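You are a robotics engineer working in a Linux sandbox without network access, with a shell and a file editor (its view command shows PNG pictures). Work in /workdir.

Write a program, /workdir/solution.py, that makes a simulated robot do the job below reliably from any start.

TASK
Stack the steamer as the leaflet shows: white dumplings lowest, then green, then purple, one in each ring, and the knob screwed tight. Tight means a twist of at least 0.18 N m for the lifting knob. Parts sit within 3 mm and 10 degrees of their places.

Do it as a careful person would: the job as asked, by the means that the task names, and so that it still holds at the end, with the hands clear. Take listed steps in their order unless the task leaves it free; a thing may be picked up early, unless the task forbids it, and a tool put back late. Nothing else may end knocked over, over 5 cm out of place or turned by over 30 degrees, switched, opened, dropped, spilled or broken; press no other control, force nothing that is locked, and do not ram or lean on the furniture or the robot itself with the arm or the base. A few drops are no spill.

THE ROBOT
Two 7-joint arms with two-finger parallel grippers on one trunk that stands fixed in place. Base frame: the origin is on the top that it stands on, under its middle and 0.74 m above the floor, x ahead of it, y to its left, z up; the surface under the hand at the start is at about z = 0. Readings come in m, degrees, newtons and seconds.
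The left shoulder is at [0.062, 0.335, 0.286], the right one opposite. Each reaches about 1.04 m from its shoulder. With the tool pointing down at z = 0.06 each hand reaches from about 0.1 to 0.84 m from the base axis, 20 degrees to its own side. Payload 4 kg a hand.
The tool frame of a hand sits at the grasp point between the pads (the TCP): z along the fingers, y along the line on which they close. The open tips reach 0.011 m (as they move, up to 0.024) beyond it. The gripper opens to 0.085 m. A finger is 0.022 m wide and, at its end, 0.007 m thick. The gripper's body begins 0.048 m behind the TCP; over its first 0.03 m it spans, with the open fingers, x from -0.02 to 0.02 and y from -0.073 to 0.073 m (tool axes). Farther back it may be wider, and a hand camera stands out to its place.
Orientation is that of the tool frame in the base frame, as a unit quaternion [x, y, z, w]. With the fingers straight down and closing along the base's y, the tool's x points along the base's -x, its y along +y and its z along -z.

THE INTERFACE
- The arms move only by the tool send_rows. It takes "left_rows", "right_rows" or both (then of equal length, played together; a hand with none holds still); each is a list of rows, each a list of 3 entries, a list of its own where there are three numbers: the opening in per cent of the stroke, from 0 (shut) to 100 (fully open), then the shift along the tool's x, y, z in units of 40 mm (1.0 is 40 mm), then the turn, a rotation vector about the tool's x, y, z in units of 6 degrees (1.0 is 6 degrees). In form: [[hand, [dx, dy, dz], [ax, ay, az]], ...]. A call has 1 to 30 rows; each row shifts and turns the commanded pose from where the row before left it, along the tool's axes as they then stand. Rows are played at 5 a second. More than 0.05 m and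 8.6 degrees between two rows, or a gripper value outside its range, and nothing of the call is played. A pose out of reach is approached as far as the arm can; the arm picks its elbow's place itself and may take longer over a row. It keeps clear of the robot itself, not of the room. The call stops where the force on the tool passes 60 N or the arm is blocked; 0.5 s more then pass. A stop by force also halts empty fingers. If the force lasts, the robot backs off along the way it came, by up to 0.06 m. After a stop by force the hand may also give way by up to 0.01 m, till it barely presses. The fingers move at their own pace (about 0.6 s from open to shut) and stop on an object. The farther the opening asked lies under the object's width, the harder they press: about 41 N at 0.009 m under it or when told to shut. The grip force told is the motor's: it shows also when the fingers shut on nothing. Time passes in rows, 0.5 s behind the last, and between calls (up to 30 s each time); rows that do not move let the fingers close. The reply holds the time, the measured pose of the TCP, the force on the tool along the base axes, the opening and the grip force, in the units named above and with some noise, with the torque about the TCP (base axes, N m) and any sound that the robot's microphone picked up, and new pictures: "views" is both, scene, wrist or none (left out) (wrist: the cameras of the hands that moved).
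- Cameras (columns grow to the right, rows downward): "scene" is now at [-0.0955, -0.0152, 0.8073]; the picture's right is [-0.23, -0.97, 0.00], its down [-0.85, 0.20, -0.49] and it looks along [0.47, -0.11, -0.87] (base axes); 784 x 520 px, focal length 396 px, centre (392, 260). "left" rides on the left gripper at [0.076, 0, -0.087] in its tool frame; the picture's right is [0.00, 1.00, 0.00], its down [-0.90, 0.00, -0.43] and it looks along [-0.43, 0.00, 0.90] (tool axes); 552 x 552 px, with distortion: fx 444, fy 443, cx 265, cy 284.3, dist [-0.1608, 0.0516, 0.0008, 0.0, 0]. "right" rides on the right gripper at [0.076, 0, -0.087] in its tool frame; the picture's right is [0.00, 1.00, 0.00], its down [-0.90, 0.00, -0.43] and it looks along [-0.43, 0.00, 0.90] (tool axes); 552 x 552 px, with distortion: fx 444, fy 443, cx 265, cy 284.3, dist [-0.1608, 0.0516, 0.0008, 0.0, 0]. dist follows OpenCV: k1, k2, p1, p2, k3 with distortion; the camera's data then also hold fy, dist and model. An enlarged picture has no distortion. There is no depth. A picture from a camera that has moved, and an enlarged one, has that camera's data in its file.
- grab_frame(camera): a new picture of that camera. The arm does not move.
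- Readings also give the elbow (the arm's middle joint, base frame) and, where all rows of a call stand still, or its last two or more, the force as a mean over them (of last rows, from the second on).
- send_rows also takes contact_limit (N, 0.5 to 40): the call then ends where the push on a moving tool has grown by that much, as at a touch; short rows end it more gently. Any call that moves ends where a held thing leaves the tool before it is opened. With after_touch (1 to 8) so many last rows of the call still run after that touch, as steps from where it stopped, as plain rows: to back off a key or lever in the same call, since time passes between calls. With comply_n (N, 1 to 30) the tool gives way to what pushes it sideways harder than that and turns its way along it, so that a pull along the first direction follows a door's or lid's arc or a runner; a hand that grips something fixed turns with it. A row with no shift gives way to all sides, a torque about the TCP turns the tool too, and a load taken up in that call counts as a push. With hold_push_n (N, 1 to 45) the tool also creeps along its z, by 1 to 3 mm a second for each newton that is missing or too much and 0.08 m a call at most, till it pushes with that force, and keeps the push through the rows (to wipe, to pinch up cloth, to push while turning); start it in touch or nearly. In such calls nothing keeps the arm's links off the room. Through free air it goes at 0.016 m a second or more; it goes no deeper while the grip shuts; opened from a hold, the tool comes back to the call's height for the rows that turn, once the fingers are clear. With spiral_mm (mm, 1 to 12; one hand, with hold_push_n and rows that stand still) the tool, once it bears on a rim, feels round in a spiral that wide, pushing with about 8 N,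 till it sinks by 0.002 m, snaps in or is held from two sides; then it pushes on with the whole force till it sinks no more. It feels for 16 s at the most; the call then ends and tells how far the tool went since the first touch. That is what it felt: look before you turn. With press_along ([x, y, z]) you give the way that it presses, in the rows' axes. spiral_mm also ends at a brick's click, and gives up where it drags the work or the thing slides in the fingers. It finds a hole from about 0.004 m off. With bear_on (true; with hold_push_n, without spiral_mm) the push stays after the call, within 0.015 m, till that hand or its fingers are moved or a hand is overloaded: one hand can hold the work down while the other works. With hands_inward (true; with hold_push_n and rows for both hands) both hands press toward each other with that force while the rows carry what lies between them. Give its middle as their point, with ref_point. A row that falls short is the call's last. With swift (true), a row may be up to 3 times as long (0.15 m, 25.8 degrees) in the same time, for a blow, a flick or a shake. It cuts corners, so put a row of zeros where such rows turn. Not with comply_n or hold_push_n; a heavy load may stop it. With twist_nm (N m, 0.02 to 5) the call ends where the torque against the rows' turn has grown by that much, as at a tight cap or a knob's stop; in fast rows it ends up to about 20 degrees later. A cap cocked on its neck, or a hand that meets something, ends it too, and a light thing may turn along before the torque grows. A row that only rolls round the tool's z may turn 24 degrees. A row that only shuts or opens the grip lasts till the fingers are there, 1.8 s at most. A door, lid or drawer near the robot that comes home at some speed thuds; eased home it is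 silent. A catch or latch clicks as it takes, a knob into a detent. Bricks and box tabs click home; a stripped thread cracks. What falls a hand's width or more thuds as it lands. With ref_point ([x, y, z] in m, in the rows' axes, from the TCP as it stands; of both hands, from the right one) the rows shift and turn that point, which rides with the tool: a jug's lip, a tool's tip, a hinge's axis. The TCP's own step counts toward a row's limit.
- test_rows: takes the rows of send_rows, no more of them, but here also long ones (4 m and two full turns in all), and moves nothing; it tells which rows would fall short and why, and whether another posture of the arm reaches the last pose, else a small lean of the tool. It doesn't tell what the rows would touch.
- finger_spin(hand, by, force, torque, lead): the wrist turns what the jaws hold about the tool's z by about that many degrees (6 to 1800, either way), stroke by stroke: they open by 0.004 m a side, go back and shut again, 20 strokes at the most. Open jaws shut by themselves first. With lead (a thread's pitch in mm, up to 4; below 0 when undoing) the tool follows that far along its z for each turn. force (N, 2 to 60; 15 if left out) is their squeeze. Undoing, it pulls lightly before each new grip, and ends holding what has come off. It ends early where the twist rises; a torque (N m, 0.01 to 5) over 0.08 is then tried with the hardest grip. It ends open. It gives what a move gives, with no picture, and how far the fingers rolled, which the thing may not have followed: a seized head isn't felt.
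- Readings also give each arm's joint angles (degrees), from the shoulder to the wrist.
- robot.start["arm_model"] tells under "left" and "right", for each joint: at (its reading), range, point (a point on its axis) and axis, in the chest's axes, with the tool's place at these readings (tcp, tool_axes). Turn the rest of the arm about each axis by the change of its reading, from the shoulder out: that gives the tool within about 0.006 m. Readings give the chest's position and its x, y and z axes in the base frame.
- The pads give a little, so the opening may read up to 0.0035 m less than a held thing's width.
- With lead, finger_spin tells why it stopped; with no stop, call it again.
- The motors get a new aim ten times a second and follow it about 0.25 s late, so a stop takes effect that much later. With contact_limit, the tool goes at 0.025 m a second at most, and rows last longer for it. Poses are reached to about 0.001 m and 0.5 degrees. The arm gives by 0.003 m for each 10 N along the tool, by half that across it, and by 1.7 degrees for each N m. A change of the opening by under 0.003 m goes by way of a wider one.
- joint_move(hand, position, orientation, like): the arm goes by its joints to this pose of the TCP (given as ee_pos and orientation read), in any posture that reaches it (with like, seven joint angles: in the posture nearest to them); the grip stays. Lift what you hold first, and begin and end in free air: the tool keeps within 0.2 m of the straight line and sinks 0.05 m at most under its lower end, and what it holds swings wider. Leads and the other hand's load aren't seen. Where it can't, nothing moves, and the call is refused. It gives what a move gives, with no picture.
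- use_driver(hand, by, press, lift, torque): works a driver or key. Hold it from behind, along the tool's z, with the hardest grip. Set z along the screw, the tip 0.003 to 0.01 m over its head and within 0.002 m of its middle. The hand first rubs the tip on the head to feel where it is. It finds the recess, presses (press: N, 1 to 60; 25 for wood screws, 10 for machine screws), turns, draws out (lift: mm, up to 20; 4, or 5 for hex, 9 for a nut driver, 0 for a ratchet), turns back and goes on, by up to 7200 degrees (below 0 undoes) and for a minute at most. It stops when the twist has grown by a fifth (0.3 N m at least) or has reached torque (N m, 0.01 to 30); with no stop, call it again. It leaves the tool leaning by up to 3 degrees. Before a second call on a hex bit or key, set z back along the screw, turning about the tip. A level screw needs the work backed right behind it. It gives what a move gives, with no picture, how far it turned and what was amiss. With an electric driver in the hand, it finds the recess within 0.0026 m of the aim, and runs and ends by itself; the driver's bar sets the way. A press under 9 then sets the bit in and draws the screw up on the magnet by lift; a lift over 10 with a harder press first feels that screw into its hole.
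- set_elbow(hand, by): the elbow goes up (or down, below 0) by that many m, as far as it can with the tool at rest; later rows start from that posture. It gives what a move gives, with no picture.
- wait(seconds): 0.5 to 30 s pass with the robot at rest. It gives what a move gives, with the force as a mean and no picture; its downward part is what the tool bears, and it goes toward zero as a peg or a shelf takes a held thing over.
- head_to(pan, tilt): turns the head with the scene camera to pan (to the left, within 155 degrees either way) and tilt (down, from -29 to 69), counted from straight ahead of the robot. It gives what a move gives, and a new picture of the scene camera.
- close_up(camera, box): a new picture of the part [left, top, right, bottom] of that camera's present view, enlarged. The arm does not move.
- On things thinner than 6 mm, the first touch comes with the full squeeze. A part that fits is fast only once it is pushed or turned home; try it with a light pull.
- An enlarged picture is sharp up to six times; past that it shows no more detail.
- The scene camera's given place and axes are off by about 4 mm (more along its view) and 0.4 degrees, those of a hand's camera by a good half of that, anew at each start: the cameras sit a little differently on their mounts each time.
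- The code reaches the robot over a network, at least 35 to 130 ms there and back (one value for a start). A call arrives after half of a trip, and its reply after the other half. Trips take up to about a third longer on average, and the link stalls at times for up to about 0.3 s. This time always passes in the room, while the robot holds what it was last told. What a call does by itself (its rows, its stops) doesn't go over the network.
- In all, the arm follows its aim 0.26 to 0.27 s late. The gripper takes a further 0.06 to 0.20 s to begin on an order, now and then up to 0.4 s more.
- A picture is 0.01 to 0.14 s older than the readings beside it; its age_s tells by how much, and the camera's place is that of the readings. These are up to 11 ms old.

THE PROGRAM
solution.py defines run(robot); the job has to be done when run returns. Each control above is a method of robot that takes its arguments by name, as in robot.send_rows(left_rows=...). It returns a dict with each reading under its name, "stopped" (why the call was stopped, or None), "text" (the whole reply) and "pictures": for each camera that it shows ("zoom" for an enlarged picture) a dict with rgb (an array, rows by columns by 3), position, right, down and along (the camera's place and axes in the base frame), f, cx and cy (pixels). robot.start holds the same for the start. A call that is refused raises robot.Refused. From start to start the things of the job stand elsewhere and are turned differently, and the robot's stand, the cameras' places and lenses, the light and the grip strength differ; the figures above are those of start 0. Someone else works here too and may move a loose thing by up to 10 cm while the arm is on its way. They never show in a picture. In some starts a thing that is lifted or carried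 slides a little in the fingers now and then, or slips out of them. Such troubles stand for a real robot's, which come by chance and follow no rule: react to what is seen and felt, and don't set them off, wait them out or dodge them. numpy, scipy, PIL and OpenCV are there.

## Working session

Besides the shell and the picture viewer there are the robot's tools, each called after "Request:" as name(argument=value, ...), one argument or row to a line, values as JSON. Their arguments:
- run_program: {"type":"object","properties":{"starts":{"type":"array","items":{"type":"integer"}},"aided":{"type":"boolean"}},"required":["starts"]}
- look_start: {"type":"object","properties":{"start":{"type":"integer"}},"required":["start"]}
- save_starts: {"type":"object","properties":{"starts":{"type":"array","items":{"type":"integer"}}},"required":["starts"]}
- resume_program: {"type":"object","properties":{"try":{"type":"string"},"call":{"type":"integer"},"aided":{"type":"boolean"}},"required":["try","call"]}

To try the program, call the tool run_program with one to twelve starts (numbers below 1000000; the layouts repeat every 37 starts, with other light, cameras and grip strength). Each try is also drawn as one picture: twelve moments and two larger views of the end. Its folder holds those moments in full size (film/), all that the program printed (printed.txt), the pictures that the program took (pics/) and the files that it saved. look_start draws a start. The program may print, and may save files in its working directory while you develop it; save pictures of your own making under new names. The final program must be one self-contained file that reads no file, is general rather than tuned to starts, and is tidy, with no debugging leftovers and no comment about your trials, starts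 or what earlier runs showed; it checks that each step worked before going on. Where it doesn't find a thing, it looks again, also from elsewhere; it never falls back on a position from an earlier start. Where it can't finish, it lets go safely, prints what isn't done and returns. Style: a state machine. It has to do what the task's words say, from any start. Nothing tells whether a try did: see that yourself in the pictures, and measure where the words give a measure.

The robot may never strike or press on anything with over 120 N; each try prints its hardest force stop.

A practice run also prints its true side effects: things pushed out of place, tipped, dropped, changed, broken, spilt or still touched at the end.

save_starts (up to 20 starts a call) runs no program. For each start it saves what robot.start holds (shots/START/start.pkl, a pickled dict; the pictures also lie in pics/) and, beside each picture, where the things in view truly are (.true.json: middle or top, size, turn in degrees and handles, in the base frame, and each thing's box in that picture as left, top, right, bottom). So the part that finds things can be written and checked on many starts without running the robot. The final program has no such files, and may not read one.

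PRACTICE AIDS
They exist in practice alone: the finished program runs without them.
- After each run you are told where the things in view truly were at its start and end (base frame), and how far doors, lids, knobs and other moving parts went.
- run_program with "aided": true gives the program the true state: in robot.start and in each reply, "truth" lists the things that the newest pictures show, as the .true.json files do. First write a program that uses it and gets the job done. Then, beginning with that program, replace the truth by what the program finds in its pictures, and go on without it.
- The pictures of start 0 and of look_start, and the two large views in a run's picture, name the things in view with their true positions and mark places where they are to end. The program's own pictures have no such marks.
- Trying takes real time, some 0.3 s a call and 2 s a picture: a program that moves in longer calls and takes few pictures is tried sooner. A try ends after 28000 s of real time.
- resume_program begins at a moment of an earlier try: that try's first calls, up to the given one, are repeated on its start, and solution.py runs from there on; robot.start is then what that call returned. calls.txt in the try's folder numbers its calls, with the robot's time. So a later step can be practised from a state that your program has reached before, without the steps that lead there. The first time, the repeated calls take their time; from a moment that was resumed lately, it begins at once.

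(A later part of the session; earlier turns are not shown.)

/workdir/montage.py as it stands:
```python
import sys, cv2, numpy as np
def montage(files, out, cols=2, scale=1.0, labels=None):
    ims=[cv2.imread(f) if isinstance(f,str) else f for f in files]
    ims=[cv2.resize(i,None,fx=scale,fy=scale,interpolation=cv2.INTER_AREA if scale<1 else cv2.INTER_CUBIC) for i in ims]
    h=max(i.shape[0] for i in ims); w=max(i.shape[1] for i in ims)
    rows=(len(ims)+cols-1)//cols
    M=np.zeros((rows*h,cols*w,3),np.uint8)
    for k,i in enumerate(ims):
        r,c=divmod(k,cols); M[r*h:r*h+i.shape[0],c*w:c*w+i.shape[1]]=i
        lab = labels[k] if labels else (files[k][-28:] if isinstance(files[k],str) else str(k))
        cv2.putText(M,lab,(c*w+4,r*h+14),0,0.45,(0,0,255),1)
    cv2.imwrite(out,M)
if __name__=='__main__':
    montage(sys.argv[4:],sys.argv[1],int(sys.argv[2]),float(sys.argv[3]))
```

```bash
cd /workdir; cat src/7_bench.py; sed -n 1,330p src/8_job.py
```

```text
# ---------------------------------------------------------------- what is known of the table

SEEN = 0.45                 # the share of a part's outline that has to fit where it is expected
RING_SLACK = 0.0025         # how far a dumpling may be seen from the middle of its ring


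def circle_round(centre, radius):
    return centre + radius * heading(np.arange(0.0, 360.0, 15.0))


def seat_height(kind, tier):
    """The height of a part's base in the finished stack."""
    plate = COLLAR_TOP + tier * TIER
    return plate + (PLATE_SKIN if kind in DUMPLINGS else HUB_HEIGHT if kind is SLEEVE else 0.0)


class Bench:
    """The room, the stand, the parts that are stacked on it and those that still lie about."""

    def __init__(self, room):
        self.room = room
        self.stand = None
        self.stacked = []
        self.loose = []

    def of_kind(self, kind):
        return [thing for thing in self.loose if thing.kind is kind]

    def still_loose(self, kind):
        return kind.count - sum(thing.kind is kind for thing in self.stacked)

    def steps_left(self):
        return [(kind, tier) for number, (kind, tier) in enumerate(STEPS)
                if sum(later is kind for later, _ in STEPS[number:]) <= self.still_loose(kind)]

    @property
    def tiers(self):
        return PLATE.count - self.still_loose(PLATE)

    @property
    def top_plate(self):
        return next((thing for thing in reversed(self.stacked) if thing.kind is PLATE), None)

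    def rings(self):
        plate = self.top_plate
        return plate.at + RING_CIRCLE * heading(plate.yaw + np.arange(0, 360, 90)) + PLATE_SKIN * UP

    def top_dumplings(self):
        return [thing for thing in self.stacked
                if thing.kind in DUMPLINGS and thing.at[2] > self.top_plate.at[2]]

    def free_rings(self):
        return np.array([ring for ring in self.rings()
                         if all(apart(ring, thing.at) > 0.02 for thing in self.top_dumplings())])

    def floor(self, point):
        """The height of whatever a part at this place stands on."""
        if self.stand is not None and apart(point, self.stand.at) < PLATE.radius:
            return STAND.height if self.top_plate is None else self.top_plate.at[2] + PLATE_SKIN
        return self.room.floor(point)

    def top_plate_seen(self, fit):
        """Carry the stack along to where its top plate is seen."""
        plate = self.top_plate
        middle, turn = plate.at * [1, 1, 0], wrap(fit.yaw - plate.yaw, 90)
        for thing in (self.stand, *self.stacked):
            thing.at = fit.at * [1, 1, 0] + about_z(turn) @ (thing.at - middle)
            thing.yaw += turn

    def read_top_tier(self, view):
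        """List what a view from above shows on the top plate; a dumpling off its ring counts as loose."""
        tier = self.tiers - 1
        kind, level, rings = DUMPLINGS[tier], self.top_plate.at[2], self.rings()
        self.stacked = [thing for thing in self.stacked if thing.at[2] <= level]
        self.loose = [thing for thing in self.loose if apart(thing.at, self.stand.at) > PLATE.radius]
        between = rings.mean(0) + (rings - rings.mean(0)) @ about_z(45).T
        seen = []
        for base, fit, _ in sorted((fit_outline(view, kind, start, span=0.02) for start in (*rings, *between)),
                                   key=lambda entry: -entry[1]):
            if fit > SEEN and all(apart(base, other) > 1.5 * kind.radius for other in seen):
                seen.append(base)
                (self.stacked if apart(base, rings).min() < RING_SLACK else self.loose).append(Thing(kind, base))
        sleeve = Thing(SLEEVE, self.stand.at + seat_height(SLEEVE, tier) * UP)
        knob, fit, _ = fit_outline(view, KNOB, self.stand.at + KNOB_LOOSE * UP)
        if fit > SEEN and apart(knob, self.stand.at) < 0.004:
            self.stacked += [sleeve, Thing(KNOB, knob)]
        elif fit_outline(view, SLEEVE, sleeve.at, span=0.003)[1] > 0.6:
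            self.stacked.append(sleeve)

    def blinds(self, stack=True):
        """The leaflet, whose print looks like parts, and the stack, whose parts are not loose."""
        blinds = [self.room.leaflet.face()]
        if stack and self.stand is not None:
            top = STAND.height if self.top_plate is None else self.top_plate.at[2] + PLATE_SKIN
            rim = circle_round(self.stand.at, STAND.radius + 0.002)
            blinds.append(np.vstack([rim, rim + top * UP]))
            rod = circle_round(self.stand.at, 0.008)
            blinds.append(np.vstack([rod, rod + ROD_TOP * UP]))
            for thing in self.stacked[-5:]:
                if thing.kind is not PLATE:
                    rim = circle_round(thing.at, thing.kind.radius + 0.002)
                    blinds.append(np.vstack([rim, rim + thing.kind.height * UP]))
        return blinds

    def obstacles(self, without=None, rod=True):
        balls, drums = [], []
        if self.stand is not None:
            top = STAND.height if self.top_plate is None else self.top_plate.at[2] - 0.002
            drums += [(*self.stand.at[:2], STAND.radius, 0, top), (*self.stand.at[:2], 0.012, 0, COLLAR_TOP - 0.004)]
            drums += [(*self.stand.at[:2], 0.0057, 0, ROD_TOP)] if rod else []
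        for thing in self.loose + (self.top_dumplings() if self.top_plate else []):
            x, y, z = thing.at
            if thing is without:
                continue
            if thing.kind in DUMPLINGS:
                balls.append((x, y, z + 0.0105, 0.02))
            elif thing.kind is PLATE:
                drums += [(x, y, PLATE.radius, 0, z + 0.006), (x, y, 0.011, 0, z + HUB_HEIGHT)]
            else:
                drums.append((x, y, thing.kind.radius, 0, z + thing.kind.height))
        return Obstacles(balls, drums)

    def take_in(self, view, centre, half_size, sure=True):
        """Bring the small loose parts up to date from a view.  Returns those that it shows.

        Only a `sure` view moves known parts and drops those whose places it shows empty.
        """
        shown = []
        for kind in SMALL:
            known = self.of_kind(kind)
            for thing in known if sure else []:
                if view.sample(view.clear, circle_round(thing.at + 0.015 * UP, kind.radius)).mean() > 0.4:
                    base, fit, _ = fit_outline(view, kind, thing.at, span=0.009)
                    if fit > SEEN and colour_shares(view, kind, base)[0] > 0.5:
                        thing.at = np.append(base[:2], self.floor(base))
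                        shown.append(thing)
            for _, base in find_small(view, self, kind, centre, half_size):
                if any(apart(base, plate.at) < PLATE.radius for plate in self.of_kind(PLATE)):
                    continue
                same = min((thing for thing in known if apart(thing.at, base) < 0.02),
                           key=lambda thing: apart(thing.at, base), default=None)
                if same is None:
                    same = Thing(kind, base)
                    self.loose.append(same)
                if same not in shown:
                    same.at = base if sure else same.at
                    shown.append(same)
            for thing in known if sure else []:
                rim = circle_round(thing.at + 0.015 * UP, kind.radius + 0.01)
                if thing not in shown and view.sample(view.clear, rim).mean() > 0.9:
                    if colour_shares(view, kind, thing.at)[0] < 0.3:
                        self.loose.remove(thing)
        return shown

    def free_spots(self, kind):
        """Places in the middle of the table with room round them, best first."""
        middle = np.array([0.3, self.stand.at[1] / 2, 0.0])
        spots = level_grid(middle, 0.25, 0.02).reshape(-1, 3)
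        probes = np.column_stack([spots + 0.002 * UP, np.full(len(spots), kind.radius)])[:, None]
        room = np.minimum.reduce([
            self.obstacles().gap(probes), Obstacles(boxes=self.room.rims()).gap(probes) + 0.025,
            Obstacles(balls=TRUNK, boxes=self.room.furniture()).gap(probes) - 0.04])
        order = np.argsort(apart(spots, middle) - 4 * np.minimum(room, 0.06))
        chosen = []
        for spot in spots[order[room[order] > 0.032]]:
            if len(chosen) < 6 and all(apart(spot, other) > 0.05 for other in chosen):
                chosen.append(spot + self.room.floor(spot) * UP)
        return np.array(chosen)


# ---------------------------------------------------------------- the job

GOOD_COST = 4.5             # a route that costs less is taken without looking further
REST_COST = 2.5             # of going by way of the rest posture
ASIDE_COST = 11.0           # of first moving a part to a free spot
TIGHT_NM = 0.32             # the twist that the wrist has to read, well over the 0.18 N m asked
BEAR_DOWN_N = 20            # keeps the free stand from turning with the knob
SETTLING = 0.0009           # a dumpling ends this far beyond its aim, seen from the hand


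class State(Enum):
    LOOK_ROUND = auto()
    FIND_STAND = auto()
    CALIBRATE = auto()
    MEASURE_ROD = auto()
    TAKE_STOCK = auto()
    SEARCH = auto()
    CHOOSE = auto()
    APPROACH = auto()
    GRASP = auto()
    CARRY = auto()
    SET_IN_RING = auto()
    THREAD_ON = auto()
    SET_KNOB = auto()
    SCREW_TIGHT = auto()
    PUT_ASIDE = auto()
    INSPECT = auto()
    RECOVER = auto()
    GIVE_UP = auto()
    FINISH = auto()


class CannotFinish(Exception):
    """The job cannot go on; the argument says why."""


@dataclass
class Pick:
    """A plan to fetch one part: `aside` if it first has to be moved to a better place."""

    cost: float
    hand: Hand
    thing: Thing
    route: Route
    from_rest: bool
    aside: bool


class Job:
    """The state machine.  Each state is the method of its name and returns the next state."""

    def __init__(self, robot):
        self.body = Body(robot)
        self.bench = None
        self.survey = []        # the scene views taken with both arms at rest
        self.landmarks = {}     # for each disc: the scene picture and the pixel that show its middle
        self.measured = set()   # the discs that a calibrated hand has seen
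        self.tries = {}
        self.refused = []       # grips that did not work out
        self.pick = None
        self.hold = None
        self.goal = None        # the pose that stands the held part in its place
        self.hint = None        # where a missing part was last
        self.tight = False
        self.reason = ""

    def run(self, state=State.LOOK_ROUND):
        while state is not None:
            try:
                state = getattr(self, state.name.lower())()
            except (Slipped, Hindered, self.body.robot.Refused) as trouble:
                self.reason = str(trouble) or "a part slipped"
                state = State.RECOVER if state is not State.RECOVER else State.GIVE_UP
            except CannotFinish as trouble:
                self.reason, state = str(trouble), State.GIVE_UP

    def attempt(self, what, most):
        """Count a try at something within the present step, and give up after `most` of them."""
        key = what, len(self.bench.stacked) if self.bench else 0
        self.tries[key] = self.tries.get(key, 0) + 1
        if self.tries[key] > most:
            raise CannotFinish(f"could not {what}")
        return self.tries[key]

    @property
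    def step(self):
        return self.bench.steps_left()[0]

    @property
    def hand(self):
        return self.pick.hand

    # -- moving an empty hand

    def planner(self, hand, without=None, other_at_rest=True):
        other = self.body.other(hand)
        spheres = other.arm.spheres(other.rest, STROKE) if other_at_rest else other.spheres()
        return Planner(hand.arm, self.bench.room, self.bench.obstacles(without),
                       np.vstack([TRUNK, other.arm.pillar, spheres]))

    def park(self, hand):
        if hand.parked:
            return
        planner = self.planner(hand, other_at_rest=False)
        routes = planner.routes(hand.joints, hand.pose, hand.arm.pose_at(hand.rest)[None],
                                (TRAVEL_HEIGHT, 0.35), hand.opening)
        if routes:
            hand.move(*routes[0].legs)
        else:
            hand.move(at_height(hand.pose, max(hand.pose[2], 0.33)))
        if np.degrees(np.abs(hand.joints - hand.rest).max()) > 12:
            hand.swing_to(hand.rest)
        hand.parked = True

    def starts(self, hand):
        """Where a hand's next route may begin, as (from rest, joints, pose)."""
        ready = hand.arm.ready_posture()
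        return ([] if hand.parked else [(False, hand.joints, hand.pose)]) + [(True, ready, hand.arm.pose_at(ready))]

    def go_and_look(self, hands, goals, sight=np.zeros((0, 4)), extra=0.0):
        """Take the best of these hands to the best of the goals.  Returns that hand, or None."""
        options = []
        for hand in hands:
            for from_rest, joints, pose in self.starts(hand):
                routes = self.planner(hand).routes(
                    joints, pose, goals, (0.0, TRAVEL_HEIGHT, 0.33), STROKE,
                    lambda ends: [Leg(ends[:, None], STROKE, True, sight)], extra=extra)
                options += [(route.cost + REST_COST * (from_rest and not hand.parked), hand, from_rest, route) for route in routes]
                if routes and routes[0].cost < GOOD_COST:
                    break
        if not options:
            return None
        _, hand, from_rest, route = min(options, key=lambda option: option[0])
        self.set_out(hand, from_rest, STROKE)
        hand.move(*route.legs[:3])
        return hand

    def set_out(self, hand, from_rest, opening):
        self.park(self.body.other(hand))
        if from_rest:
            self.park(hand)
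            hand.swing_to(hand.arm.ready_posture())
        hand.opening = opening

    def ready_hands(self, place):
        """The hands with a calibrated camera, the handiest for that place first."""
        return sorted((hand for hand in self.body.hands if hand.calibrated),
                      key=lambda hand: apart(hand.arm.foot, place) + 0.15 * hand.parked)

    # -- getting to know the room

    def look_round(self):
        """Find the room's bounds, fold both arms away and photograph the table."""
        body = self.body
        views = [body.turn_head(pan, 62) for pan in (-22, 22)]
        ahead = level_grid(np.array([0.35, 0.0, 0.0]), 0.35, 0.005).reshape(-1, 3)
        body.tints["scene"] = wood_tint(views[0], ahead)
        self.bench = Bench(TableMap([body.view("scene", view.picture) for view in views]).room())
        furniture = Obstacles(boxes=self.bench.room.furniture())
        for hand in body.hands:
            postures = [hand.arm.rest_posture(outward) for outward in (30, 20, 10, 0, -10)]
            hand.rest = max(postures, key=lambda joints: min(
                furniture.gap(hand.arm.spheres(joints, STROKE)[None, :-13])[0], 0.05))
        for hand in sorted(body.hands, key=lambda hand: -abs(hand.pose[1])):
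            self.park(hand)
        table = level_grid(np.array([0.25, 0.0, 0.0]), 0.7, 0.005).reshape(-1, 3)
        for hand in body.hands:
            body.tints[hand.name] = wood_tint(body.look(hand), table[self.bench.room.on_table(table)])
        return State.FIND_STAND

    def scene_views(self, sway=0):
        """The whole table through the scene camera: each half, and that half enlarged."""
        room, views = self.bench.room, []
        for pan, edge in ((-22, room.right), (22, room.left)):
            view = self.body.turn_head(pan + sway, 62, self.bench.blinds())
            half = np.array([(x, y, 0.015) for x in (0.04, room.back - 0.08) for y in (-0.06 * np.sign(edge), edge)])
            views += [self.body.enlarge("scene", view, half), view]
        return views

    def find_stand(self):
        """Tell the plates from the stand's foot by their steam holes."""
        bench = self.bench
        again = self.attempt("find the stand and a plate", 3)
        bench.stand, bench.loose = None, []
        self.survey = self.scene_views(sway=(0, -15, 12)[again - 1])
        bare = []
        for middle in TableMap(self.survey).discs(bench.room):
            middle[2] = bench.room.floor(middle)
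            view = self.body.enlarge("scene", self.survey[-1], circle_round(middle, 0.09))
            plate = find_plate(view, middle, 0.02)
            if plate:
                thing = Thing(PLATE, plate.at, plate.yaw)
                bench.loose.append(thing)
            else:
                base, fit, _ = fit_outline(view, STAND, middle * [1, 1, 0], span=0.02)
                thing = Thing(STAND, base)
                bare.append((fit, thing))
            self.landmarks[thing] = view.picture, view.project(thing.at[None])
        if not bare or not bench.loose or (len(bare) > 1 and again < 3):
            return State.FIND_STAND
        bench.stand = max(bare, key=lambda entry: entry[0])[1]
        return State.CALIBRATE

    def calibrate(self):
        """Find how a hand's camera sits on its mount, from several views of one plate."""
        body, bench = self.body, self.bench
        again = self.attempt("calibrate a hand's camera", 3)
        plates = [bench.top_plate] if bench.top_plate else bench.of_kind(PLATE)
        hand, plate = min(product((hand for hand in body.hands if not hand.calibrated), plates),
                          key=lambda pair: abs(apart(pair[0].arm.foot, pair[1].at) - 0.42))
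        sightings, azimuths = [], []
        for tilt in (CAMERA_LEAN, 50, 0, 35, 12):
            same = np.array([sum(abs(wrap(azimuth - used)) < 50 for used in azimuths) for azimuth in AZIMUTHS])
            goals = looking_at(plate.at, AZIMUTHS, tilt, 0.24 + 0.03 * again)
            if not self.go_and_look([hand], goals, extra=np.where(same, np.inf, 0.0)):
                continue
            view = body.look(hand)
            fit = find_plate(view, plate.at, 0.11, free=True, least=40)
            if fit and all(apart(fit.at, earlier.at) < 0.015 for _, earlier in sightings):
                sightings.append((view, fit))
                azimuths.append(hand.pose[3])
                plate.at = np.append(fit.at[:2], plate.at[2])
            if len(sightings) == 3:
                break
        if len(sightings) < 2:
            return State.CALIBRATE if bench.top_plate else State.FIND_STAND
        mount, miss = calibrate_mount(sightings, plate.at[2])
        if miss > 3.5:
            return State.CALIBRATE
        body.mounts[hand.name], hand.calibrated = mount, True
        for thing, (view, _) in product(plates, reversed(sightings)):
            fit = find_plate(body.view(hand.name, view.picture), thing.at, 0.025)
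            if fit:
                thing.at, thing.yaw = fit.at, thing.yaw + wrap(fit.yaw - thing.yaw, 90)
                self.measured.add(thing)
        return State.CHOOSE if bench.top_plate else State.MEASURE_ROD

    def look_down_on_rod(self):
        """A view of the stand from straight over it, and the hand that took it."""
        stand = self.bench.stand
        goals = looking_at(stand.at + ROD_TOP * UP, AZIMUTHS, CAMERA_LEAN, 0.15)
        hand = self.go_and_look(self.ready_hands(stand.at), goals)
        if hand is None:
            raise CannotFinish("could not get a hand over the stand")
        return self.body.look(hand, self.bench.blinds(stack=False)), hand

    def measure_rod(self):
        """Find the bare rod's place by the stand's foot, and its yaw by its square section."""
        stand = self.bench.stand
        self.attempt("find the rod", 6)
        view, hand = self.look_down_on_rod()
        base, fit, _ = fit_outline(view, STAND, stand.at, span=0.03)
        if fit < 0.5:
            discs = [disc for disc in TableMap([view]).discs(self.bench.room)
                     if apart(disc, stand.at) < 0.13 and not find_plate(view, disc, 0.02)]
            if not discs:
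                return State.FIND_STAND
            stand.at = discs[0]
            return State.MEASURE_ROD
        stand.at = base
        if apart(view.position, base) > 0.02:
            return State.MEASURE_ROD
        hand.move(shifted(hand.pose, (base - view.position) * [1, 1, 0]), speed=0.08)
        top = circle_round(base + ROD_SHOULDER * UP, 0.015)
        middle, yaw, clearness = fit_rod(self.body.enlarge(hand.name, self.body.look(hand), top), base)
        if clearness < 0.35 or apart(middle, base) > 0.002:
            return State.MEASURE_ROD
        stand.at, stand.yaw = middle, yaw
        self.measured.add(stand)
        return State.TAKE_STOCK if self.landmarks else State.CHOOSE

    def take_stock(self):
        """Align the scene camera with what the hand has measured, and list the parts."""
        body, bench = self.body, self.bench
        sightings = [(*self.landmarks[thing], thing.at) for thing in self.measured if thing in self.landmarks]
        mount = align_mount(sightings)
        before = [View(self.landmarks[thing][0], mount).on_plane(self.landmarks[thing][1], thing.at)[0]
                  for thing in self.landmarks]
        if max(apart(place, thing.at) for place, thing in zip(before, self.landmarks) if thing in self.measured) < 0.004:
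            body.mounts["scene"] = mount
            for place, thing in zip(before, self.landmarks):
                thing.at = thing.at if thing in self.measured else place
        self.landmarks = {}
        bench.room = TableMap([body.view("scene", view.picture, robot=view.robot) for view in self.survey]).room()
        for view in self.survey[::2]:
            bench.take_in(body.view("scene", view.picture, bench.blinds(), view.robot),
                          np.array([0.35, 0.0, 0.0]), 0.85, sure=False)
        return State.CHOOSE

    def search(self):
        """Look for the parts of the next kind: with the head, then with a hand where the head cannot see."""
        body, bench = self.body, self.bench
        kind = self.step[0]
        again = self.attempt(f"find a {kind.name}", 4)
        cells = level_grid(np.array([0.35, 0.0, 0.015]), 0.85, 0.02).reshape(-1, 3)
        solid = Obstacles(np.vstack([TRUNK, *(hand.arm.pillar for hand in body.hands)]),
                          [(*bench.stand.at[:2], STAND.radius, 0, 1)], bench.room.furniture())
        cells = cells[bench.room.on_table(cells)]
        cells = cells[solid.gap(np.column_stack([cells, np.zeros(len(cells))])[:, None]) > 0.01]

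        def examine(camera, view, centre, half_size):
            if kind is PLATE:
                self.spot_plates(camera, view)
            bench.take_in(view, centre, half_size, sure=camera != "scene")
            around = np.stack([cells + 0.02 * heading(angle) for angle in (0, 90, 180, 270)])
            return cells[view.sample(view.clear, around).min(0) < 0.5]

        if again % 2:
            for view in self.scene_views()[::2]:
                cells = examine("scene", view, np.array([0.35, 0.0, 0.0]), 0.85)
        hint = bench.stand.at if self.hint is None else self.hint
        for _ in range(10):
            if len(bench.of_kind(kind)) >= (1 if again == 1 else bench.still_loose(kind)) or not len(cells):
                break
            crowd = (apart(cells[:, None], cells[None]) < 0.12).sum(1)
            spot = cells[np.argmax(np.minimum(crowd, 40) / 40 - 2 * apart(cells, hint))]
            azimuth, tilt = (np.ravel(part) for part in np.meshgrid(AZIMUTHS[::2], (CAMERA_LEAN, 0, 50)))
            hand = self.go_and_look(self.ready_hands(spot), looking_at(spot, azimuth, tilt, 0.38),
                                    sight_line(0.33), extra=np.abs(tilt - CAMERA_LEAN) / 25)
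            cells = cells[apart(cells, spot) > 0.04]
            if hand:
                cells = examine(hand.name, body.look(hand, bench.blinds()), spot, 0.3)
        return State.CHOOSE

    def spot_plates(self, camera, view):
        bench = self.bench
        for middle in TableMap([view]).discs(bench.room):
            if all(apart(middle, thing.at) > 0.1 for thing in (bench.stand, *bench.of_kind(PLATE))):
                middle[2] = bench.room.floor(middle)
```

```bash
cd /workdir; sed -n 330,740p src/8_job.py
```

```text
                middle[2] = bench.room.floor(middle)
                bench.loose.append(Thing(PLATE, middle))

    # -- fetching a part

    def choose(self):
        """Settle which part comes next, and which hand fetches it in what way."""
        bench = self.bench
        if not bench.steps_left():
            return State.FINISH if self.tight else State.SCREW_TIGHT
        if bench.top_plate and not all(hand.calibrated for hand in self.body.hands):
            return State.CALIBRATE
        kind = self.step[0]
        things = sorted(bench.of_kind(kind), key=lambda thing: apart(thing.at, bench.stand.at))
        if not things:
            return State.SEARCH
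        self.attempt(f"put on the next {kind.name}", 12)
        picks = []
        for aside, thing, hand, start in ((aside, thing, hand, start) for aside in (False, True) for thing in things
                                          for hand in self.ready_hands(thing.at) for start in self.starts(hand)):
            if any(pick.cost < GOOD_COST + ASIDE_COST * aside for pick in picks):
                break
            picks += self.plan_pick(hand, thing, start, aside)
        if not picks:
            self.attempt(f"find a clear way to a {kind.name}", 2)
            bench.loose = [thing for thing in bench.loose if thing not in things]
            return State.SEARCH
        self.pick = min(picks, key=lambda pick: pick.cost)
        return State.APPROACH

    def plan_pick(self, hand, thing, start, aside):
        """The best way (as a list of one, or of none) to grip a part so that it can also be delivered."""
        kind = thing.kind
        azimuths = thing.yaw + np.add.outer(np.arange(45, 360, 90), (-12, 0, 12)).ravel() if kind is PLATE else AZIMUTHS
        tilts = (0, -20, 20, -40, 45) if aside else kind.tilts
        grips = np.vstack([usual_hold(kind, tilt).poses(thing.at, azimuths) for tilt in tilts])
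        extra = 0.02 * np.abs(grips[:, 4] - tilts[0])
        if kind is PLATE:
            extra += 0.05 * np.abs(wrap(grips[:, 3] - thing.yaw - 45, 90))
        extra += self.refusals(grips)
        from_rest, joints, pose = start
        planner = self.planner(hand, without=thing)
        best = []
        for route in planner.routes(joints, pose, hover_over(grips), (0.0, TRAVEL_HEIGHT), kind.gap,
                                    lambda hovers: descent(kind, hovers), extra=extra, keep=8):
            if best and best[0].cost < route.cost + 2:
                break
            grip = route.legs[-1][-1]
            hold = usual_hold(kind, grip[4], grip[3] - thing.yaw)
            carry = self.plan_carry(planner, route.joints, grip, hold, aside)
            cost = (route.cost + REST_COST * (from_rest and not hand.parked) + ASIDE_COST * aside
                    + (carry.cost if carry else np.inf))
            if cost < (best[0].cost if best else np.inf):
                best = [Pick(cost, hand, thing, route, from_rest, aside)]
        return best

    def plan_carry(self, planner, joints, pose, hold, aside):
        """The best route for a held part to just over its place, or None."""
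        bench, kind = self.bench, hold.kind
        lift = pose[2] - hold.place(pose)[2]
        extra, stop_short = 0.0, 0.03
        if aside:
            spots = bench.free_spots(kind)
            if not len(spots):
                return None
            ends = np.vstack([hold.poses(spot, AZIMUTHS[::2]) for spot in spots])
            extra = np.repeat(0.4 * np.arange(len(spots)), len(AZIMUTHS[::2]))
            heights = (0.06, OVER_ROD)
        elif kind in DUMPLINGS:
            sways = np.array([-36, -18, 0, 18, 36])
            rings = bench.free_rings()
            ends = np.vstack([hold.poses(ring, bearing(ring - bench.stand.at) + sways) for ring in rings])
            extra = np.tile(0.01 * np.abs(sways), len(rings))
            heights = (rings[0, 2] + 0.055, OVER_ROD)
        else:
            quarters = np.arange(0, 360, 90)
            azimuths = {PLATE: bench.stand.yaw + hold.turn + quarters, KNOB: AZIMUTHS,
                        SLEEVE: bench.stand.yaw + np.add.outer(quarters, (30, 45, 60)).ravel()}[kind]
            seat = KNOB_LOOSE if kind is KNOB else seat_height(*self.step)
            ends = hold.poses(bench.stand.at + seat * UP, azimuths)
            heights, stop_short = (OVER_ROD,), OVER_ROD - seat

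        def then(goals):
            places = shifted(goals, -stop_short * UP)
            parts = bench.obstacles(rod=aside or kind in DUMPLINGS)
            return [Leg(straight(goals, places, 5), kind.width, True, parts=parts),
                    Leg(straight(places, withdrawal(places), 3), kind.gap, True, parts=parts)]

        routes = planner.routes(joints, pose, shifted(ends, stop_short * UP), lift + np.array(heights),
                                kind.width, then, hold.load(), extra + self.refusals(ends))
        return routes[0] if routes else None

    def refusals(self, poses):
        """The added cost of poses like those that did not work out."""
        return sum((10.0 * ((apart(poses, pose) < 0.03) & (np.abs(wrap(poses[:, 3] - pose[3])) < 20)
                            & (np.abs(poses[:, 4] - pose[4]) < 5)) for pose in self.refused), 0.0)

    def sight(self, thing):
        """Look at a part with the picking hand, and say whether it is there and what is round it."""
        bench = self.bench
        on_stack = apart(thing.at, bench.stand.at) < PLATE.radius
        view = self.body.look(self.hand, bench.blinds(stack=not on_stack))
        if on_stack:
            thing.at, fit, _ = fit_outline(view, thing.kind, thing.at, span=0.005)
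            return fit > 0.25
        shown = bench.take_in(view, thing.at, 0.16)
        if thing.kind is not PLATE:
            return thing in shown
        fit = find_plate(view, thing.at, 0.03) or find_plate(view, thing.at, 0.11)
        if fit and bench.room.floor(fit.at) != thing.at[2]:
            fit = find_plate(view, np.array([*fit.at[:2], bench.room.floor(fit.at)]), 0.01)
        if fit:
            thing.at, thing.yaw = fit.at, thing.yaw + wrap(fit.yaw - thing.yaw, 90)
        return fit is not None

    def still_there(self, thing):
        """Whether a part is seen about where it was thought to be.  One that is not seen is struck off."""
        at, yaw = thing.at, thing.yaw
        if self.sight(thing):
            return apart(thing.at, at) < 0.006 and abs(thing.yaw - yaw) < 6
        self.hint = at
        self.bench.loose = [other for other in self.bench.loose if other is not thing]
        return False

    def approach(self):
        """Bring the open hand over the part."""
        pick, hand = self.pick, self.hand
        self.set_out(hand, pick.from_rest, pick.thing.kind.gap)
        if not hand.in_reach(*pick.route.legs):
            self.refused.append(pick.route.legs[-1][-1])
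            return State.CHOOSE
        hand.move(*pick.route.legs[:3])
        return State.GRASP if self.still_there(pick.thing) else State.CHOOSE

    def grasp(self):
        """Look once more from close by, go down round the part and shut the fingers on it."""
        hand, thing = self.hand, self.pick.thing
        kind, (azimuth, tilt) = thing.kind, self.pick.route.legs[-1][-1, 3:]
        usual = usual_hold(kind, tilt)
        hand.move(shifted(usual.poses(thing.at, azimuth), 0.03 * UP), speed=0.12)
        if not self.still_there(thing):
            return State.CHOOSE
        grip = usual.poses(thing.at, azimuth)
        above = shifted(grip, 0.03 * UP)
        parts = self.bench.obstacles(without=thing)
        way = straight(above, grip, 3)
        if parts.gap(placed_spheres(hand_spheres(kind.gap), way[:, :3], tool_axes(way))[None])[0] < -0.001:
            return State.CHOOSE
        hand.settle(above)
        met = hand.move(grip, speed=0.025, touch=5) and hand.pose[2] - grip[2] > 0.002
        if met or abs(hand.grip(kind.squeeze) - kind.width) > 0.0035:
            hand.grip(kind.gap)
            hand.move(above, speed=0.08)
            self.refused += [grip] if met else []
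            return State.CHOOSE
        position, axes = hand.frame
        self.hold = Hold(kind, (thing.at - position) @ axes * [1, 0, 1], hand.pose[4], hand.pose[3] - thing.yaw)
        self.bench.loose.remove(thing)
        return State.CARRY

    def check_hold(self):
        if self.hand.reading("opening") < self.hold.kind.width - 0.0035:
            raise Slipped

    def carry(self):
        """Lift the part and take it to just over its place, or to a free spot if there is no way there."""
        hand, pick = self.hand, self.pick
        self.attempt("carry a part to its place", 15)
        route = self.plan_carry(self.planner(hand), hand.joints, hand.pose, self.hold, pick.aside)
        if route is None:
            place = self.hold.place(hand.pose)
            if place[2] < self.bench.floor(place) + 0.003:
                self.refused.append(hand.pose)
                self.goal = hand.pose
                return State.PUT_ASIDE
            if pick.aside:
                raise CannotFinish(f"found no clear way with the {self.hold.kind.name}")
            pick.aside = True
            return State.CARRY
        self.goal = route.legs[3][-1]
        if not hand.in_reach(*route.legs):
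            self.refused.append(self.goal)
            return State.CARRY
        hand.move(route.legs[0], speed=0.12)
        self.check_hold()
        hand.move(*route.legs[1:3])
        self.check_hold()
        if pick.aside:
            return State.PUT_ASIDE
        return {PLATE: State.THREAD_ON, SLEEVE: State.THREAD_ON, KNOB: State.SET_KNOB}.get(
            self.hold.kind, State.SET_IN_RING)

    # -- putting a part in its place

    def let_go(self):
        hand, kind = self.hand, self.hold.kind
        self.hold = None
        hand.grip(kind.gap)
        hand.move(withdrawal(hand.pose), speed=0.12)

    def put_aside(self):
        """Stand the part on the table, to be gripped anew."""
        hand, hold = self.hand, self.hold
        hand.feel_down(self.goal, 3, beyond=0.006)
        place = hold.place(hand.pose)
        self.bench.loose.append(Thing(hold.kind, np.array([*place[:2], self.bench.floor(place)]),
                                      hand.pose[3] - hold.turn))
        self.let_go()
        return State.CHOOSE if self.pick.aside else State.INSPECT

    def set_in_ring(self):
        """Find the ring once more and stand the dumpling in it."""
        hand, hold, bench = self.hand, self.hold, self.bench
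        view, before = self.body.look(hand), bench.top_plate.at
        fit = find_plate(view, before, 0.015, least=14) or find_plate(view, before, 0.11, least=18)
        if fit:
            bench.top_plate_seen(fit)
        if apart(bench.top_plate.at, before) > 0.006:
            return State.CARRY
        ring = min(bench.free_rings(), key=lambda ring: apart(ring, hold.place(self.goal)))
        goal = hold.poses(ring + SETTLING * heading(self.goal[3]), self.goal[3])
        hand.settle(shifted(goal, 0.02 * UP))
        hand.feel_down(goal, 2.5, beyond=0.002)
        self.let_go()
        return State.INSPECT

    def see_held_plate(self):
        """Correct the hold by the held plate's steam holes."""
        hand, hold = self.hand, self.hold
        view, pose = self.body.look(hand), hand.pose
        leans = [tuple(np.radians(lean) * heading(pose[3] + 90)[:2]) for lean in (0, -6, 6, -12, 12)]
        fit = find_plate(view, hold.place(pose), 0.012, free=True, leans=leans, least=16)
        if fit:
            position, axes = hand.frame
            ahead = np.degrees(np.arcsin(fit.axes[:, 2] @ heading(pose[3])))
            self.hold = Hold(PLATE, (fit.at - position) @ axes, pose[4] + ahead,
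                             hold.turn + wrap(pose[3] - fit.yaw - hold.turn, 90))
        return fit is not None

    def thread_on(self):
        """Lower a plate or a sleeve down the rod by feel."""
        hand, stand, kind = self.hand, self.bench.stand, self.hold.kind
        azimuth, seat = self.goal[3], seat_height(*self.step)
        if kind is PLATE:
            self.see_held_plate()
            azimuth += wrap(stand.yaw + self.hold.turn - azimuth, 90)
        offsets = [np.zeros(3), *(0.0025 * heading(azimuth + np.array([0, 180, 90, 270])))]
        for offset in offsets:
            goal = self.hold.poses(stand.at + offset + seat * UP, azimuth)
            hand.settle(shifted(goal, (ROD_TOP + 0.012 - seat) * UP))
            over = hand.feel_down(shifted(goal, (ROD_TOP - 0.004 - seat) * UP), 4, beyond=0.002)
            if over is None:
                break
            hand.move(shifted(hand.pose, 0.008 * UP), speed=0.05)
        else:
            return self.try_again()
        for twist in (0, 0, 4, -4, 8, -8):
            goal = self.hold.poses(stand.at + seat * UP, azimuth + twist)
            hand.move(at_height(goal, hand.pose[2] + 0.001), speed=0.03)
            over = hand.feel_down(goal, 7, beyond=0.005)
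            if over is None:
                break
            if over < (0.003 if twist == 0 else 0.012):
                self.let_go()
                return State.INSPECT
        return self.try_again()

    def try_again(self):
        """Lift the part off the rod and set it down, so that both can be measured anew."""
        hand = self.hand
        hand.move(shifted(hand.pose, (OVER_ROD - self.hold.place(hand.pose)[2]) * UP), speed=0.05)
        self.pick.aside = True
        return State.CARRY

    def set_knob(self):
        """Lower the knob over the rod's end, feeling round for it if need be."""
        hand = self.hand
        goal = self.hold.poses(self.bench.stand.at + KNOB_LOOSE * UP, self.goal[3])
        hand.settle(shifted(goal, 0.018 * UP), within=0.0004)
        over = hand.feel_down(goal, 3, beyond=0.004)
        if over is not None and over > 0.002:
            hand.feel_round(5, 0.004)
        if over is None or abs(hand.pose[2] - goal[2]) > 0.0035:
            return self.try_again()
        self.let_go()
        return State.INSPECT

    def screw_tight(self):
        """Run the knob down its thread stroke by stroke, tighten it, and see that it sits on the sleeve."""
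        stand, seat = self.bench.stand, seat_height(KNOB, 3)
        self.attempt("screw the knob tight", 4)
        grips = usual_hold(KNOB, 0).poses(stand.at + seat * UP, AZIMUTHS)
        hand = self.go_and_look(self.ready_hands(stand.at), shifted(grips, 0.04 * UP))
        if hand is None:
            raise CannotFinish("could not get a hand over the knob")
        if self.knob_height(hand) is None:
            return State.INSPECT
        hand.opening, tight = KNOB.gap, False
        for _ in range(16):
            ahead, back = hand.room_to_roll()
            hand.roll(-np.clip(330 - ahead, 0, max(back - 30, 0)), 24)
            hand.settle(np.array([*grips[0, :3], hand.pose[3], 0.0]))
            try:
                if abs(hand.grip(KNOB.squeeze) - KNOB.width) > 0.0035:
                    break
                stroke = np.clip(hand.room_to_roll()[0] - 90, 30, 240)
                tight = hand.roll(stroke, 12, hold_push_n=BEAR_DOWN_N, twist_nm=0.15) and self.tighten(hand)
            finally:
                hand.grip(KNOB.gap)
                hand.aim_at(*hand.frame)
            if tight:
                break
        hand.settle(np.array([*grips[0, :3], hand.pose[3], 0.0]))
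        height = self.knob_height(hand)
        self.tight = tight and height is not None and height < (seat + KNOB_LOOSE) / 2
        hand.move(withdrawal(hand.pose), speed=0.12)
        return State.INSPECT

    def knob_height(self, hand):
        """The height at which a hand over the rod sees the knob's base, or None if it is not there."""
        middle = self.bench.stand.at + (seat_height(KNOB, 3) + KNOB_LOOSE) / 2 * UP
        base, fit, _ = fit_outline(self.body.look(hand), KNOB, middle, ways=np.array([hand.frame[1][:, 1], UP]))
        return base[2] if fit > SEEN and apart(base, middle) < 0.003 and abs(base[2] - middle[2]) < 0.007 else None

    def tighten(self, hand):
        """Turn on in small steps.  Returns whether the wrist read the full twist twice running."""
        height, twists = hand.pose[2], [0.0]
        while len(twists) < 14 and hand.pose[2] > height - 0.004:
            hand.roll(4, 2, hold_push_n=BEAR_DOWN_N, bear_on=True)
            twists.append(hand.reading("moment")[2])
            if min(twists[-2:]) >= TIGHT_NM:
                return True
            if len(twists) > 4 and max(twists[-3:]) < 0.07:
                break
        return False

    # -- checking

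    def inspect(self):
        """Look down on the stack and list what is truly on its top tier."""
        bench = self.bench
        self.attempt("make out the stack", 12)
        view, hand = self.look_down_on_rod()
        if bench.steps_left() and self.step[0] is PLATE:
            seat = bench.stand.at + seat_height(*self.step) * UP
            fit = find_plate(view, seat, 0.015, free=True, least=50)
            if fit and abs(fit.at[2] - seat[2]) < 0.003 and fit.lean < 4:
                bench.stacked.append(Thing(PLATE, seat, fit.yaw))
        if bench.top_plate is None:
            return State.MEASURE_ROD
        before = bench.top_plate.at
        fit = find_plate(view, before, 0.015, least=12) or find_plate(view, before, 0.11, least=14)
        if fit is None:
            return State.INSPECT
        bench.top_plate_seen(fit)
        if apart(fit.at, view.position) > 0.02:
            return State.INSPECT
        bench.read_top_tier(view)
        return State.CHOOSE

    def recover(self):
        """After a slip or a stop: go on with what is still held, or else look at the stack."""
        self.attempt(f"go on after this: {self.reason}", 6)
        if self.bench is None or self.bench.stand not in self.measured:
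            return State.FIND_STAND if self.bench else State.LOOK_ROUND
        if self.hold is not None:
            if abs(self.hand.reading("opening") - self.hold.kind.width) < 0.0035:
                return State.CARRY
            self.bench.loose.append(self.pick.thing)
            self.let_go()
        elif self.pick is not None:
            self.refused.append(self.pick.route.legs[-1][-1])
        return State.INSPECT

    def give_up(self):
        """Set down what is held, and end."""
        print(f"Stopped: {self.reason}.")
        if self.hold is not None:
            hand, hold, self.hold = self.hand, self.hold, None
            with suppress(Slipped, Hindered, self.body.robot.Refused):
                route = self.plan_carry(self.planner(hand), hand.joints, hand.pose, hold, aside=True)
                if route:
                    hand.move(*route.legs[:3])
                hand.feel_down(shifted(hand.pose, -hold.place(hand.pose)[2] * UP), 3)
            with suppress(Slipped, Hindered, self.body.robot.Refused):
                hand.grip(hold.kind.gap)
                hand.move(withdrawal(hand.pose), speed=0.12)
        return State.FINISH

    def finish(self):
        """Take the hands away and say how far the job got."""
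        left = self.bench.steps_left() if self.bench else STEPS
        for hand in self.body.hands if self.bench else ():
            with suppress(Slipped, Hindered, self.body.robot.Refused):
                self.park(hand)
        if left:
            print("Not done: " + ", ".join(kind.name for kind, _ in left) + ".")
        elif not self.tight:
            print("Not done: tightening the knob.")
        else:
            print("The steamer is stacked and its knob is tight.")


def run(robot):
    Job(robot).run()
```

```bash
cd /workdir; cat dev/hooks.py; cat dev/load.py; cat dev/sub.py; cat notable.py
```

```text
# ======== development only
import time as _time, traceback as _tb, pickle as _pk, io as _io, base64 as _b64, zlib as _zl
np.set_printoptions(precision=4,suppress=True,linewidth=200)
_N=[0]; _JOB=[None]; _PICS=[]
def _truth(body,at,n=1):
    T=getattr(body,'truth',None) or []
    T=sorted(T,key=lambda t:np.hypot(t['centre'][0]-at[0],t['centre'][1]-at[1])+abs(t['centre'][2]-at[2])*0.3)
    return [(t['name'][:8],t['centre'],t['yaw'],t['tilt']) for t in T[:n]]
_call=Body.call
def _dcall(self,control,**a):
    _N[0]+=1
    try: r=_call(self,control,**a)
    except Exception as e:
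        print('   !',_N[0],control,'raised',repr(e)[:200]); raise
    if r.get('truth'): self.truth=r['truth']
    if r.get('pictures'): _PICS.append((_N[0],next(iter(r['pictures'])),r.get('truth'),self.spheres()))
    h=a.get('hand') or ('left' if 'left_rows' in a else 'right')
    if control=='test_rows' and 'fall short' in r['text']: print('   T',_N[0],r['text'][:260].replace('\n',' '))
    elif control in('finger_spin',) or r.get('stopped') or 'out of reach' in r['text'] or r.get('sound') or r.get('sounds') or (control=='send_rows' and ('contact_limit' in a or 'twist_nm' in a or 'hold_push_n' in a)):
        print('   c',_N[0],control,h,r.get(h+'_ee_pos'),'F',r.get(h+'_ft_force'),'M',r.get(h+'_moment'),'op',r.get(h+'_opening'),r.get(h+'_finger_force'),(r.get('stopped') or '').replace('the force on the tool changed by as much as was asked','TOUCH')[:70].split(';')[0],{k:v for k,v in r.items() if not k.startswith(('left','right','chest','head','clock','text','pictures','stopped','truth'))}, 'OUT' if 'out of reach' in r['text'] else '')
    return r
Body.call=_dcall
def _wrap_state(name):
    f=getattr(Job,name)
    def g(self):
        _JOB[0]=self
        t=_time.process_time(); n=_N[0]
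        try:
            _pk.dump(_dump(self),open(f'state_{n:04d}.pkl','wb')) if name in('choose','screw_tight','set_knob','recover','carry','inspect','search') else None
        except Exception as e: print('dump failed',repr(e))
        print(f"[{self.body.readings.get('clock',0):6.1f}] #{n} {name}",self.reason if name=='recover' else '')
        r=f(self)
        dt=_time.process_time()-t
        if name=='choose' and r is State.APPROACH:
            p=self.pick; print('    pick',p.hand.name,p.thing.kind.name,p.thing.at,'grip',p.route.legs[-1][-1,3:],'cost %.1f'%p.cost,'rest' if p.from_rest else '','ASIDE' if p.aside else '','cpu %.1f'%dt)
        elif dt>2: print('    cpu %.1f'%dt)
        if name in('find_stand','take_stock','search') and self.bench.stand is not None:
            print('    stand',self.bench.stand.at,round(self.bench.stand.yaw,1),{k.name[:6]:len(self.bench.of_kind(k)) for k in (PLATE,*SMALL)})
        if name=='take_stock':
            r_=self.bench.room; print('    mount',self.body.mounts['scene'],'room',round(r_.back,3),round(r_.left,3),round(r_.right,3),r_.leaflet.centre,len(r_.trays))
        if name=='calibrate': print('    mounts',self.body.mounts['left'],self.body.mounts['right'])
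        if name=='measure_rod': print('    stand',self.bench.stand.at,round(self.bench.stand.yaw,1),_truth(self.body,self.bench.stand.at+0.09*UP))
        if name=='inspect' and self.bench.top_plate:
            b=self.bench; print('    stacked',len(b.stacked),'stand',b.stand.at,round(b.stand.yaw,1),'offs',[round(1000*float(apart(b.rings(),t.at).min()),1) for t in b.top_dumplings()],'loose on it',[(t.kind.name,round(1000*float(apart(b.rings(),t.at).min()),1)) for t in b.loose if apart(t.at,b.stand.at)<0.072])
        return r
    setattr(Job,name,g)
for _s in State: _wrap_state(_s.name.lower())
_sight=Job.sight
def _dsight(self,thing):
    a=thing.at; r=_sight(self,thing); print('    sight',_N[0],r,thing.at,'d',(thing.at-a)[:2]*1000,*_truth(self.body,thing.at+0.015*UP)); return r
Job.sight=_dsight
_shp=Job.see_held_plate
def _dshp(self):
    a=self.hold; r=_shp(self); b=self.hold; print('    held',_N[0],r,(b.base-a.base)*1000,'tilt %.1f turn %.1f'%(b.tilt-a.tilt,b.turn-a.turn)); return r
Job.see_held_plate=_dshp
_fd=Hand.feel_down
def _dfd(self,pose,force,beyond=0.003):
    r=_fd(self,pose,force,beyond); print('    felt',None if r is None else round(r*1000,1),'off',(self.pose-pose)[:2]*1000); return r
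Hand.feel_down=_dfd
_kh=Job.knob_height
def _dkh(self,hand):
    r=_kh(self,hand); print('    knob height',_N[0],r); return r
Job.knob_height=_dkh
_KINDS={k.name:k for k in (STAND,PLATE,*SMALL)}
def _plain(v):
    if isinstance(v,Kind): return ('K',v.name)
    if isinstance(v,(Thing,Box,Room,Hold,Route)): return ('O',type(v).__name__,{k:_plain(x) for k,x in vars(v).items()})
    if isinstance(v,list): return [_plain(x) for x in v]
    return v
def _obj(v):
    if isinstance(v,tuple) and len(v)>1 and isinstance(v[0],str) and v[0]=='K': return _KINDS[v[1]]
    if isinstance(v,tuple) and len(v)>1 and isinstance(v[0],str) and v[0]=='O': return globals()[v[1]](**{k:_obj(x) for k,x in v[2].items()})
    if isinstance(v,list): return [_obj(x) for x in v]
    return v
def _dump(j):
    b=j.bench; p=j.pick
    return dict(bench={k:_plain(v) for k,v in vars(b).items()},mounts=j.body.mounts,tints=j.body.tints,hold=_plain(j.hold),goal=j.goal,hint=j.hint,tight=j.tight,refused=j.refused,
        pick=p and (p.cost,p.hand.name,_plain(p.thing),_plain(p.route),p.from_rest,p.aside),
        hands=[{k:v for k,v in vars(h).items() if k not in('body','arm')} for h in j.body.hands],
        start={k:v for k,v in j.body.robot.start.items() if k in('arm_model','chest position','chest axes')},
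        readings={k:v for k,v in j.body.readings.items() if k!='pictures'})
def _restore(j,d):
    j.bench=Bench(None); vars(j.bench).update({k:_obj(v) for k,v in d['bench'].items()})
    j.body.mounts,j.body.tints,j.hold,j.goal,j.hint,j.refused=d['mounts'],d['tints'],_obj(d['hold']),d['goal'],d['hint'],d['refused']
    for h,v in zip(j.body.hands,d['hands']): vars(h).update(v)
    p=d['pick']
    if p: j.pick=Pick(p[0],j.body.hands[HANDS.index(p[1])],_obj(p[2]),_obj(p[3]),p[4],p[5])
    j.measured={j.bench.stand}; j.tight=d.get('tight',False)
_RESUME=None
def run(robot):
    try:
        if _RESUME:
            d=_pk.loads(_zl.decompress(_b64.b64decode(_RESUME[1])))
            for k,v in d['start'].items(): robot.start.setdefault(k,v)
            for k,v in d['readings'].items(): robot.start.setdefault(k,v)
            _N[0]=_RESUME[2]
            j=_JOB[0]=Job(robot); _restore(j,d); j.run(State[_RESUME[0].upper()])
        else: Job(robot).run()
    except Exception: print(_tb.format_exc())
    _pk.dump(_PICS,open('pics.pkl','wb'))
    j=_JOB[0]; print(' '*2600); print('END stacked',len(j.bench.stacked),'clock',j.body.readings.get('clock'),j.reason)
import glob,json,pickle,time,sys,os
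for _f in sorted(glob.glob('/workdir/src/*.py')): exec(compile(open(_f).read(),_f,'exec'))
np.set_printoptions(precision=4,suppress=True,linewidth=200)
def load(path):
    p=json.load(open(path[:-4]+'.json'))
    p={k:(np.array(v,float) if isinstance(v,list) else v) for k,v in p.items()}
    p['rgb']=cv2.imread(path)[...,::-1].copy(); return p
def draw(view,pts,im=None,col=(0,255,255),k=1):
    if im is None: im=cv2.resize(view.picture['rgb'][...,::-1].copy(),None,fx=k,fy=k,interpolation=cv2.INTER_CUBIC)
    for u,v in (view.project(np.asarray(pts)).reshape(-1,2)+0.5)*k-0.5: cv2.circle(im,(int(round(u)),int(round(v))),1,col,-1)
    return im
sys.path.insert(0,'/workdir')
from montage import montage
_h=open('/workdir/dev/hooks.py').read(); exec(_h[_h.index('_KINDS='):_h.index('_RESUME=None')])
class Fake:
    class Refused(Exception): pass
    def __init__(s,st): s.start=st
class Run:
    """r=Run(12,0); r.view(call); r.job(call)"""
    def __init__(s,n,start):
        s.d=f'/workdir/runs/{n:03d}_start{start}'
        calls=[l.split() for l in open(s.d+'/calls.txt') if l[0].isdigit()]
        s.calls=[int(c[0]) for c in calls if c[-1] in('grab_frame','close_up','head_to')]
        files=sorted(f for f in glob.glob(s.d+'/pics/*.png') if '/000_' not in f)
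        s.calls=s.calls[-len(files):] if files else []
        s.files=dict(zip(s.calls,files)); s.states=sorted(int(f[-8:-4]) for f in glob.glob(s.d+'/state_*.pkl'))
        s.meta={p[0]:p for p in pickle.load(open(s.d+'/pics.pkl','rb'))} if os.path.exists(s.d+'/pics.pkl') else {}
    def job(s,call):
        n=max([k for k in s.states if k<=call],default=s.states[0]); d=pickle.load(open(f'{s.d}/state_{n:04d}.pkl','rb'))
        j=Job(Fake({**d['start'],**d['readings']})); _restore(j,d); return j
    def camera(s,call):
        k=s.calls.index(call)
        while 'zoom' in s.files[s.calls[k]]: k-=1
        return s.files[s.calls[k]][:-4].split('_')[-1]
    def view(s,call,blinds=False):
        j=s.job(call); c=s.camera(call); pic=load(s.files[call])
        if call in s.meta: rb=s.meta[call][3]
        else: rb=()
        if c!='scene' and len(rb):
            nh=len(hand_spheres(0.05)); k=len(TRUNK)+11+(0 if c=='left' else nh+14+11); H=rb[k:k+nh,:3]
            z=(H[-10]-H[-1]); z/=np.linalg.norm(z); tcp=H[-10]+0.112*z; x=H[-7]-tcp+0.098*z; x/=np.linalg.norm(x)
            pic['position']=tcp+np.column_stack([x,np.cross(z,x),z])@CAMERA_PLACE
        return View(pic,j.body.mounts[c],j.body.tints[c],rb,j.bench.blinds() if blinds else ())
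    def truth(s,call): return s.meta[call][2]
    def show(s,calls,cols=4,scale=0.7,out='tmp/m1.png'): montage([s.files[c] for c in calls],out,cols,scale,[str(c) for c in calls])
def sub(f,a,b,n=1):
    f='/workdir/src/'+f if '/' not in f else f
    s=open(f).read(); assert s.count(a)>=1,(f,a); assert n==0 or s.count(a)==1,('many',f,a); open(f,'w').write(s.replace(a,b))
def between(f,a,b,new):
    f='/workdir/src/'+f if '/' not in f else f
    s=open(f).read(); i=s.index(a); j=s.index(b,i+1) if b else len(s); open(f,'w').write(s[:i]+new+s[j:])
import sys,re,glob
import numpy as np
for d in sys.argv[1:]:
  for f in sorted(glob.glob(f'/workdir/runs/{int(d):03d}_*/printed.txt' if d.isdigit() else d+'/printed.txt')):
    print('==',f.split('/')[-2]); last=''; pick=''; felt=[]
    for l in open(f):
        l=l.rstrip(); s=l.strip()
        if not s: continue
        if s.startswith('['): last=s
        if s.startswith('pick'): pick=' '.join(s.split()[1:3])
        show=False
        if s.startswith('['): show=any(w in s for w in ('recover','search','give_up','put_aside'))
        elif s.startswith('sight'):
            m=re.search(r' d \[([^\]]*)\]',s); show='False' in s or np.hypot(*map(float,m.group(1).split()))>6
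        elif s.startswith('felt'): 
            v=s.split()[1]; show=(v!='None' and abs(float(v))>1.6) or (v=='None' and 'set_in' in last)
        elif s.startswith('stacked'): show='loose on it []' not in s or max([0]+eval(re.search(r'offs (\[[^\]]*\])',s).group(1)))>1.9
        elif s.startswith('c '): show=('stopped in' in s and 'TOUCH' not in s) or 'OUT' in s or 'sound' in s or 'finger_spin' in s or ('TOUCH' in s and 'grasp' in last) or 'joint_move' in s
        elif s.startswith('held'): 
            m=re.search(r'\[([^\]]*)\]',s); show='False' in s or np.linalg.norm(list(map(float,m.group(1).split())))>1.5
        elif s.startswith('pick'): show='ASIDE' in s or float(re.search(r'cost (\S+)',s).group(1))>10
        elif s.startswith(('mount','cpu')): show=False
        elif s.startswith('stand'): show='take_stock' in last and not s.endswith("3, 'white ': 4, 'green ': 4, 'purple': 4, 'sleeve': 3, 'knob': 1}") or 'search' in last
        else: show=True
        if show: print('  ',('' if s.startswith('[') else last.split(']')[-1].strip()+' '+pick+' |'),re.sub(r' +',' ',s)[:200])
```

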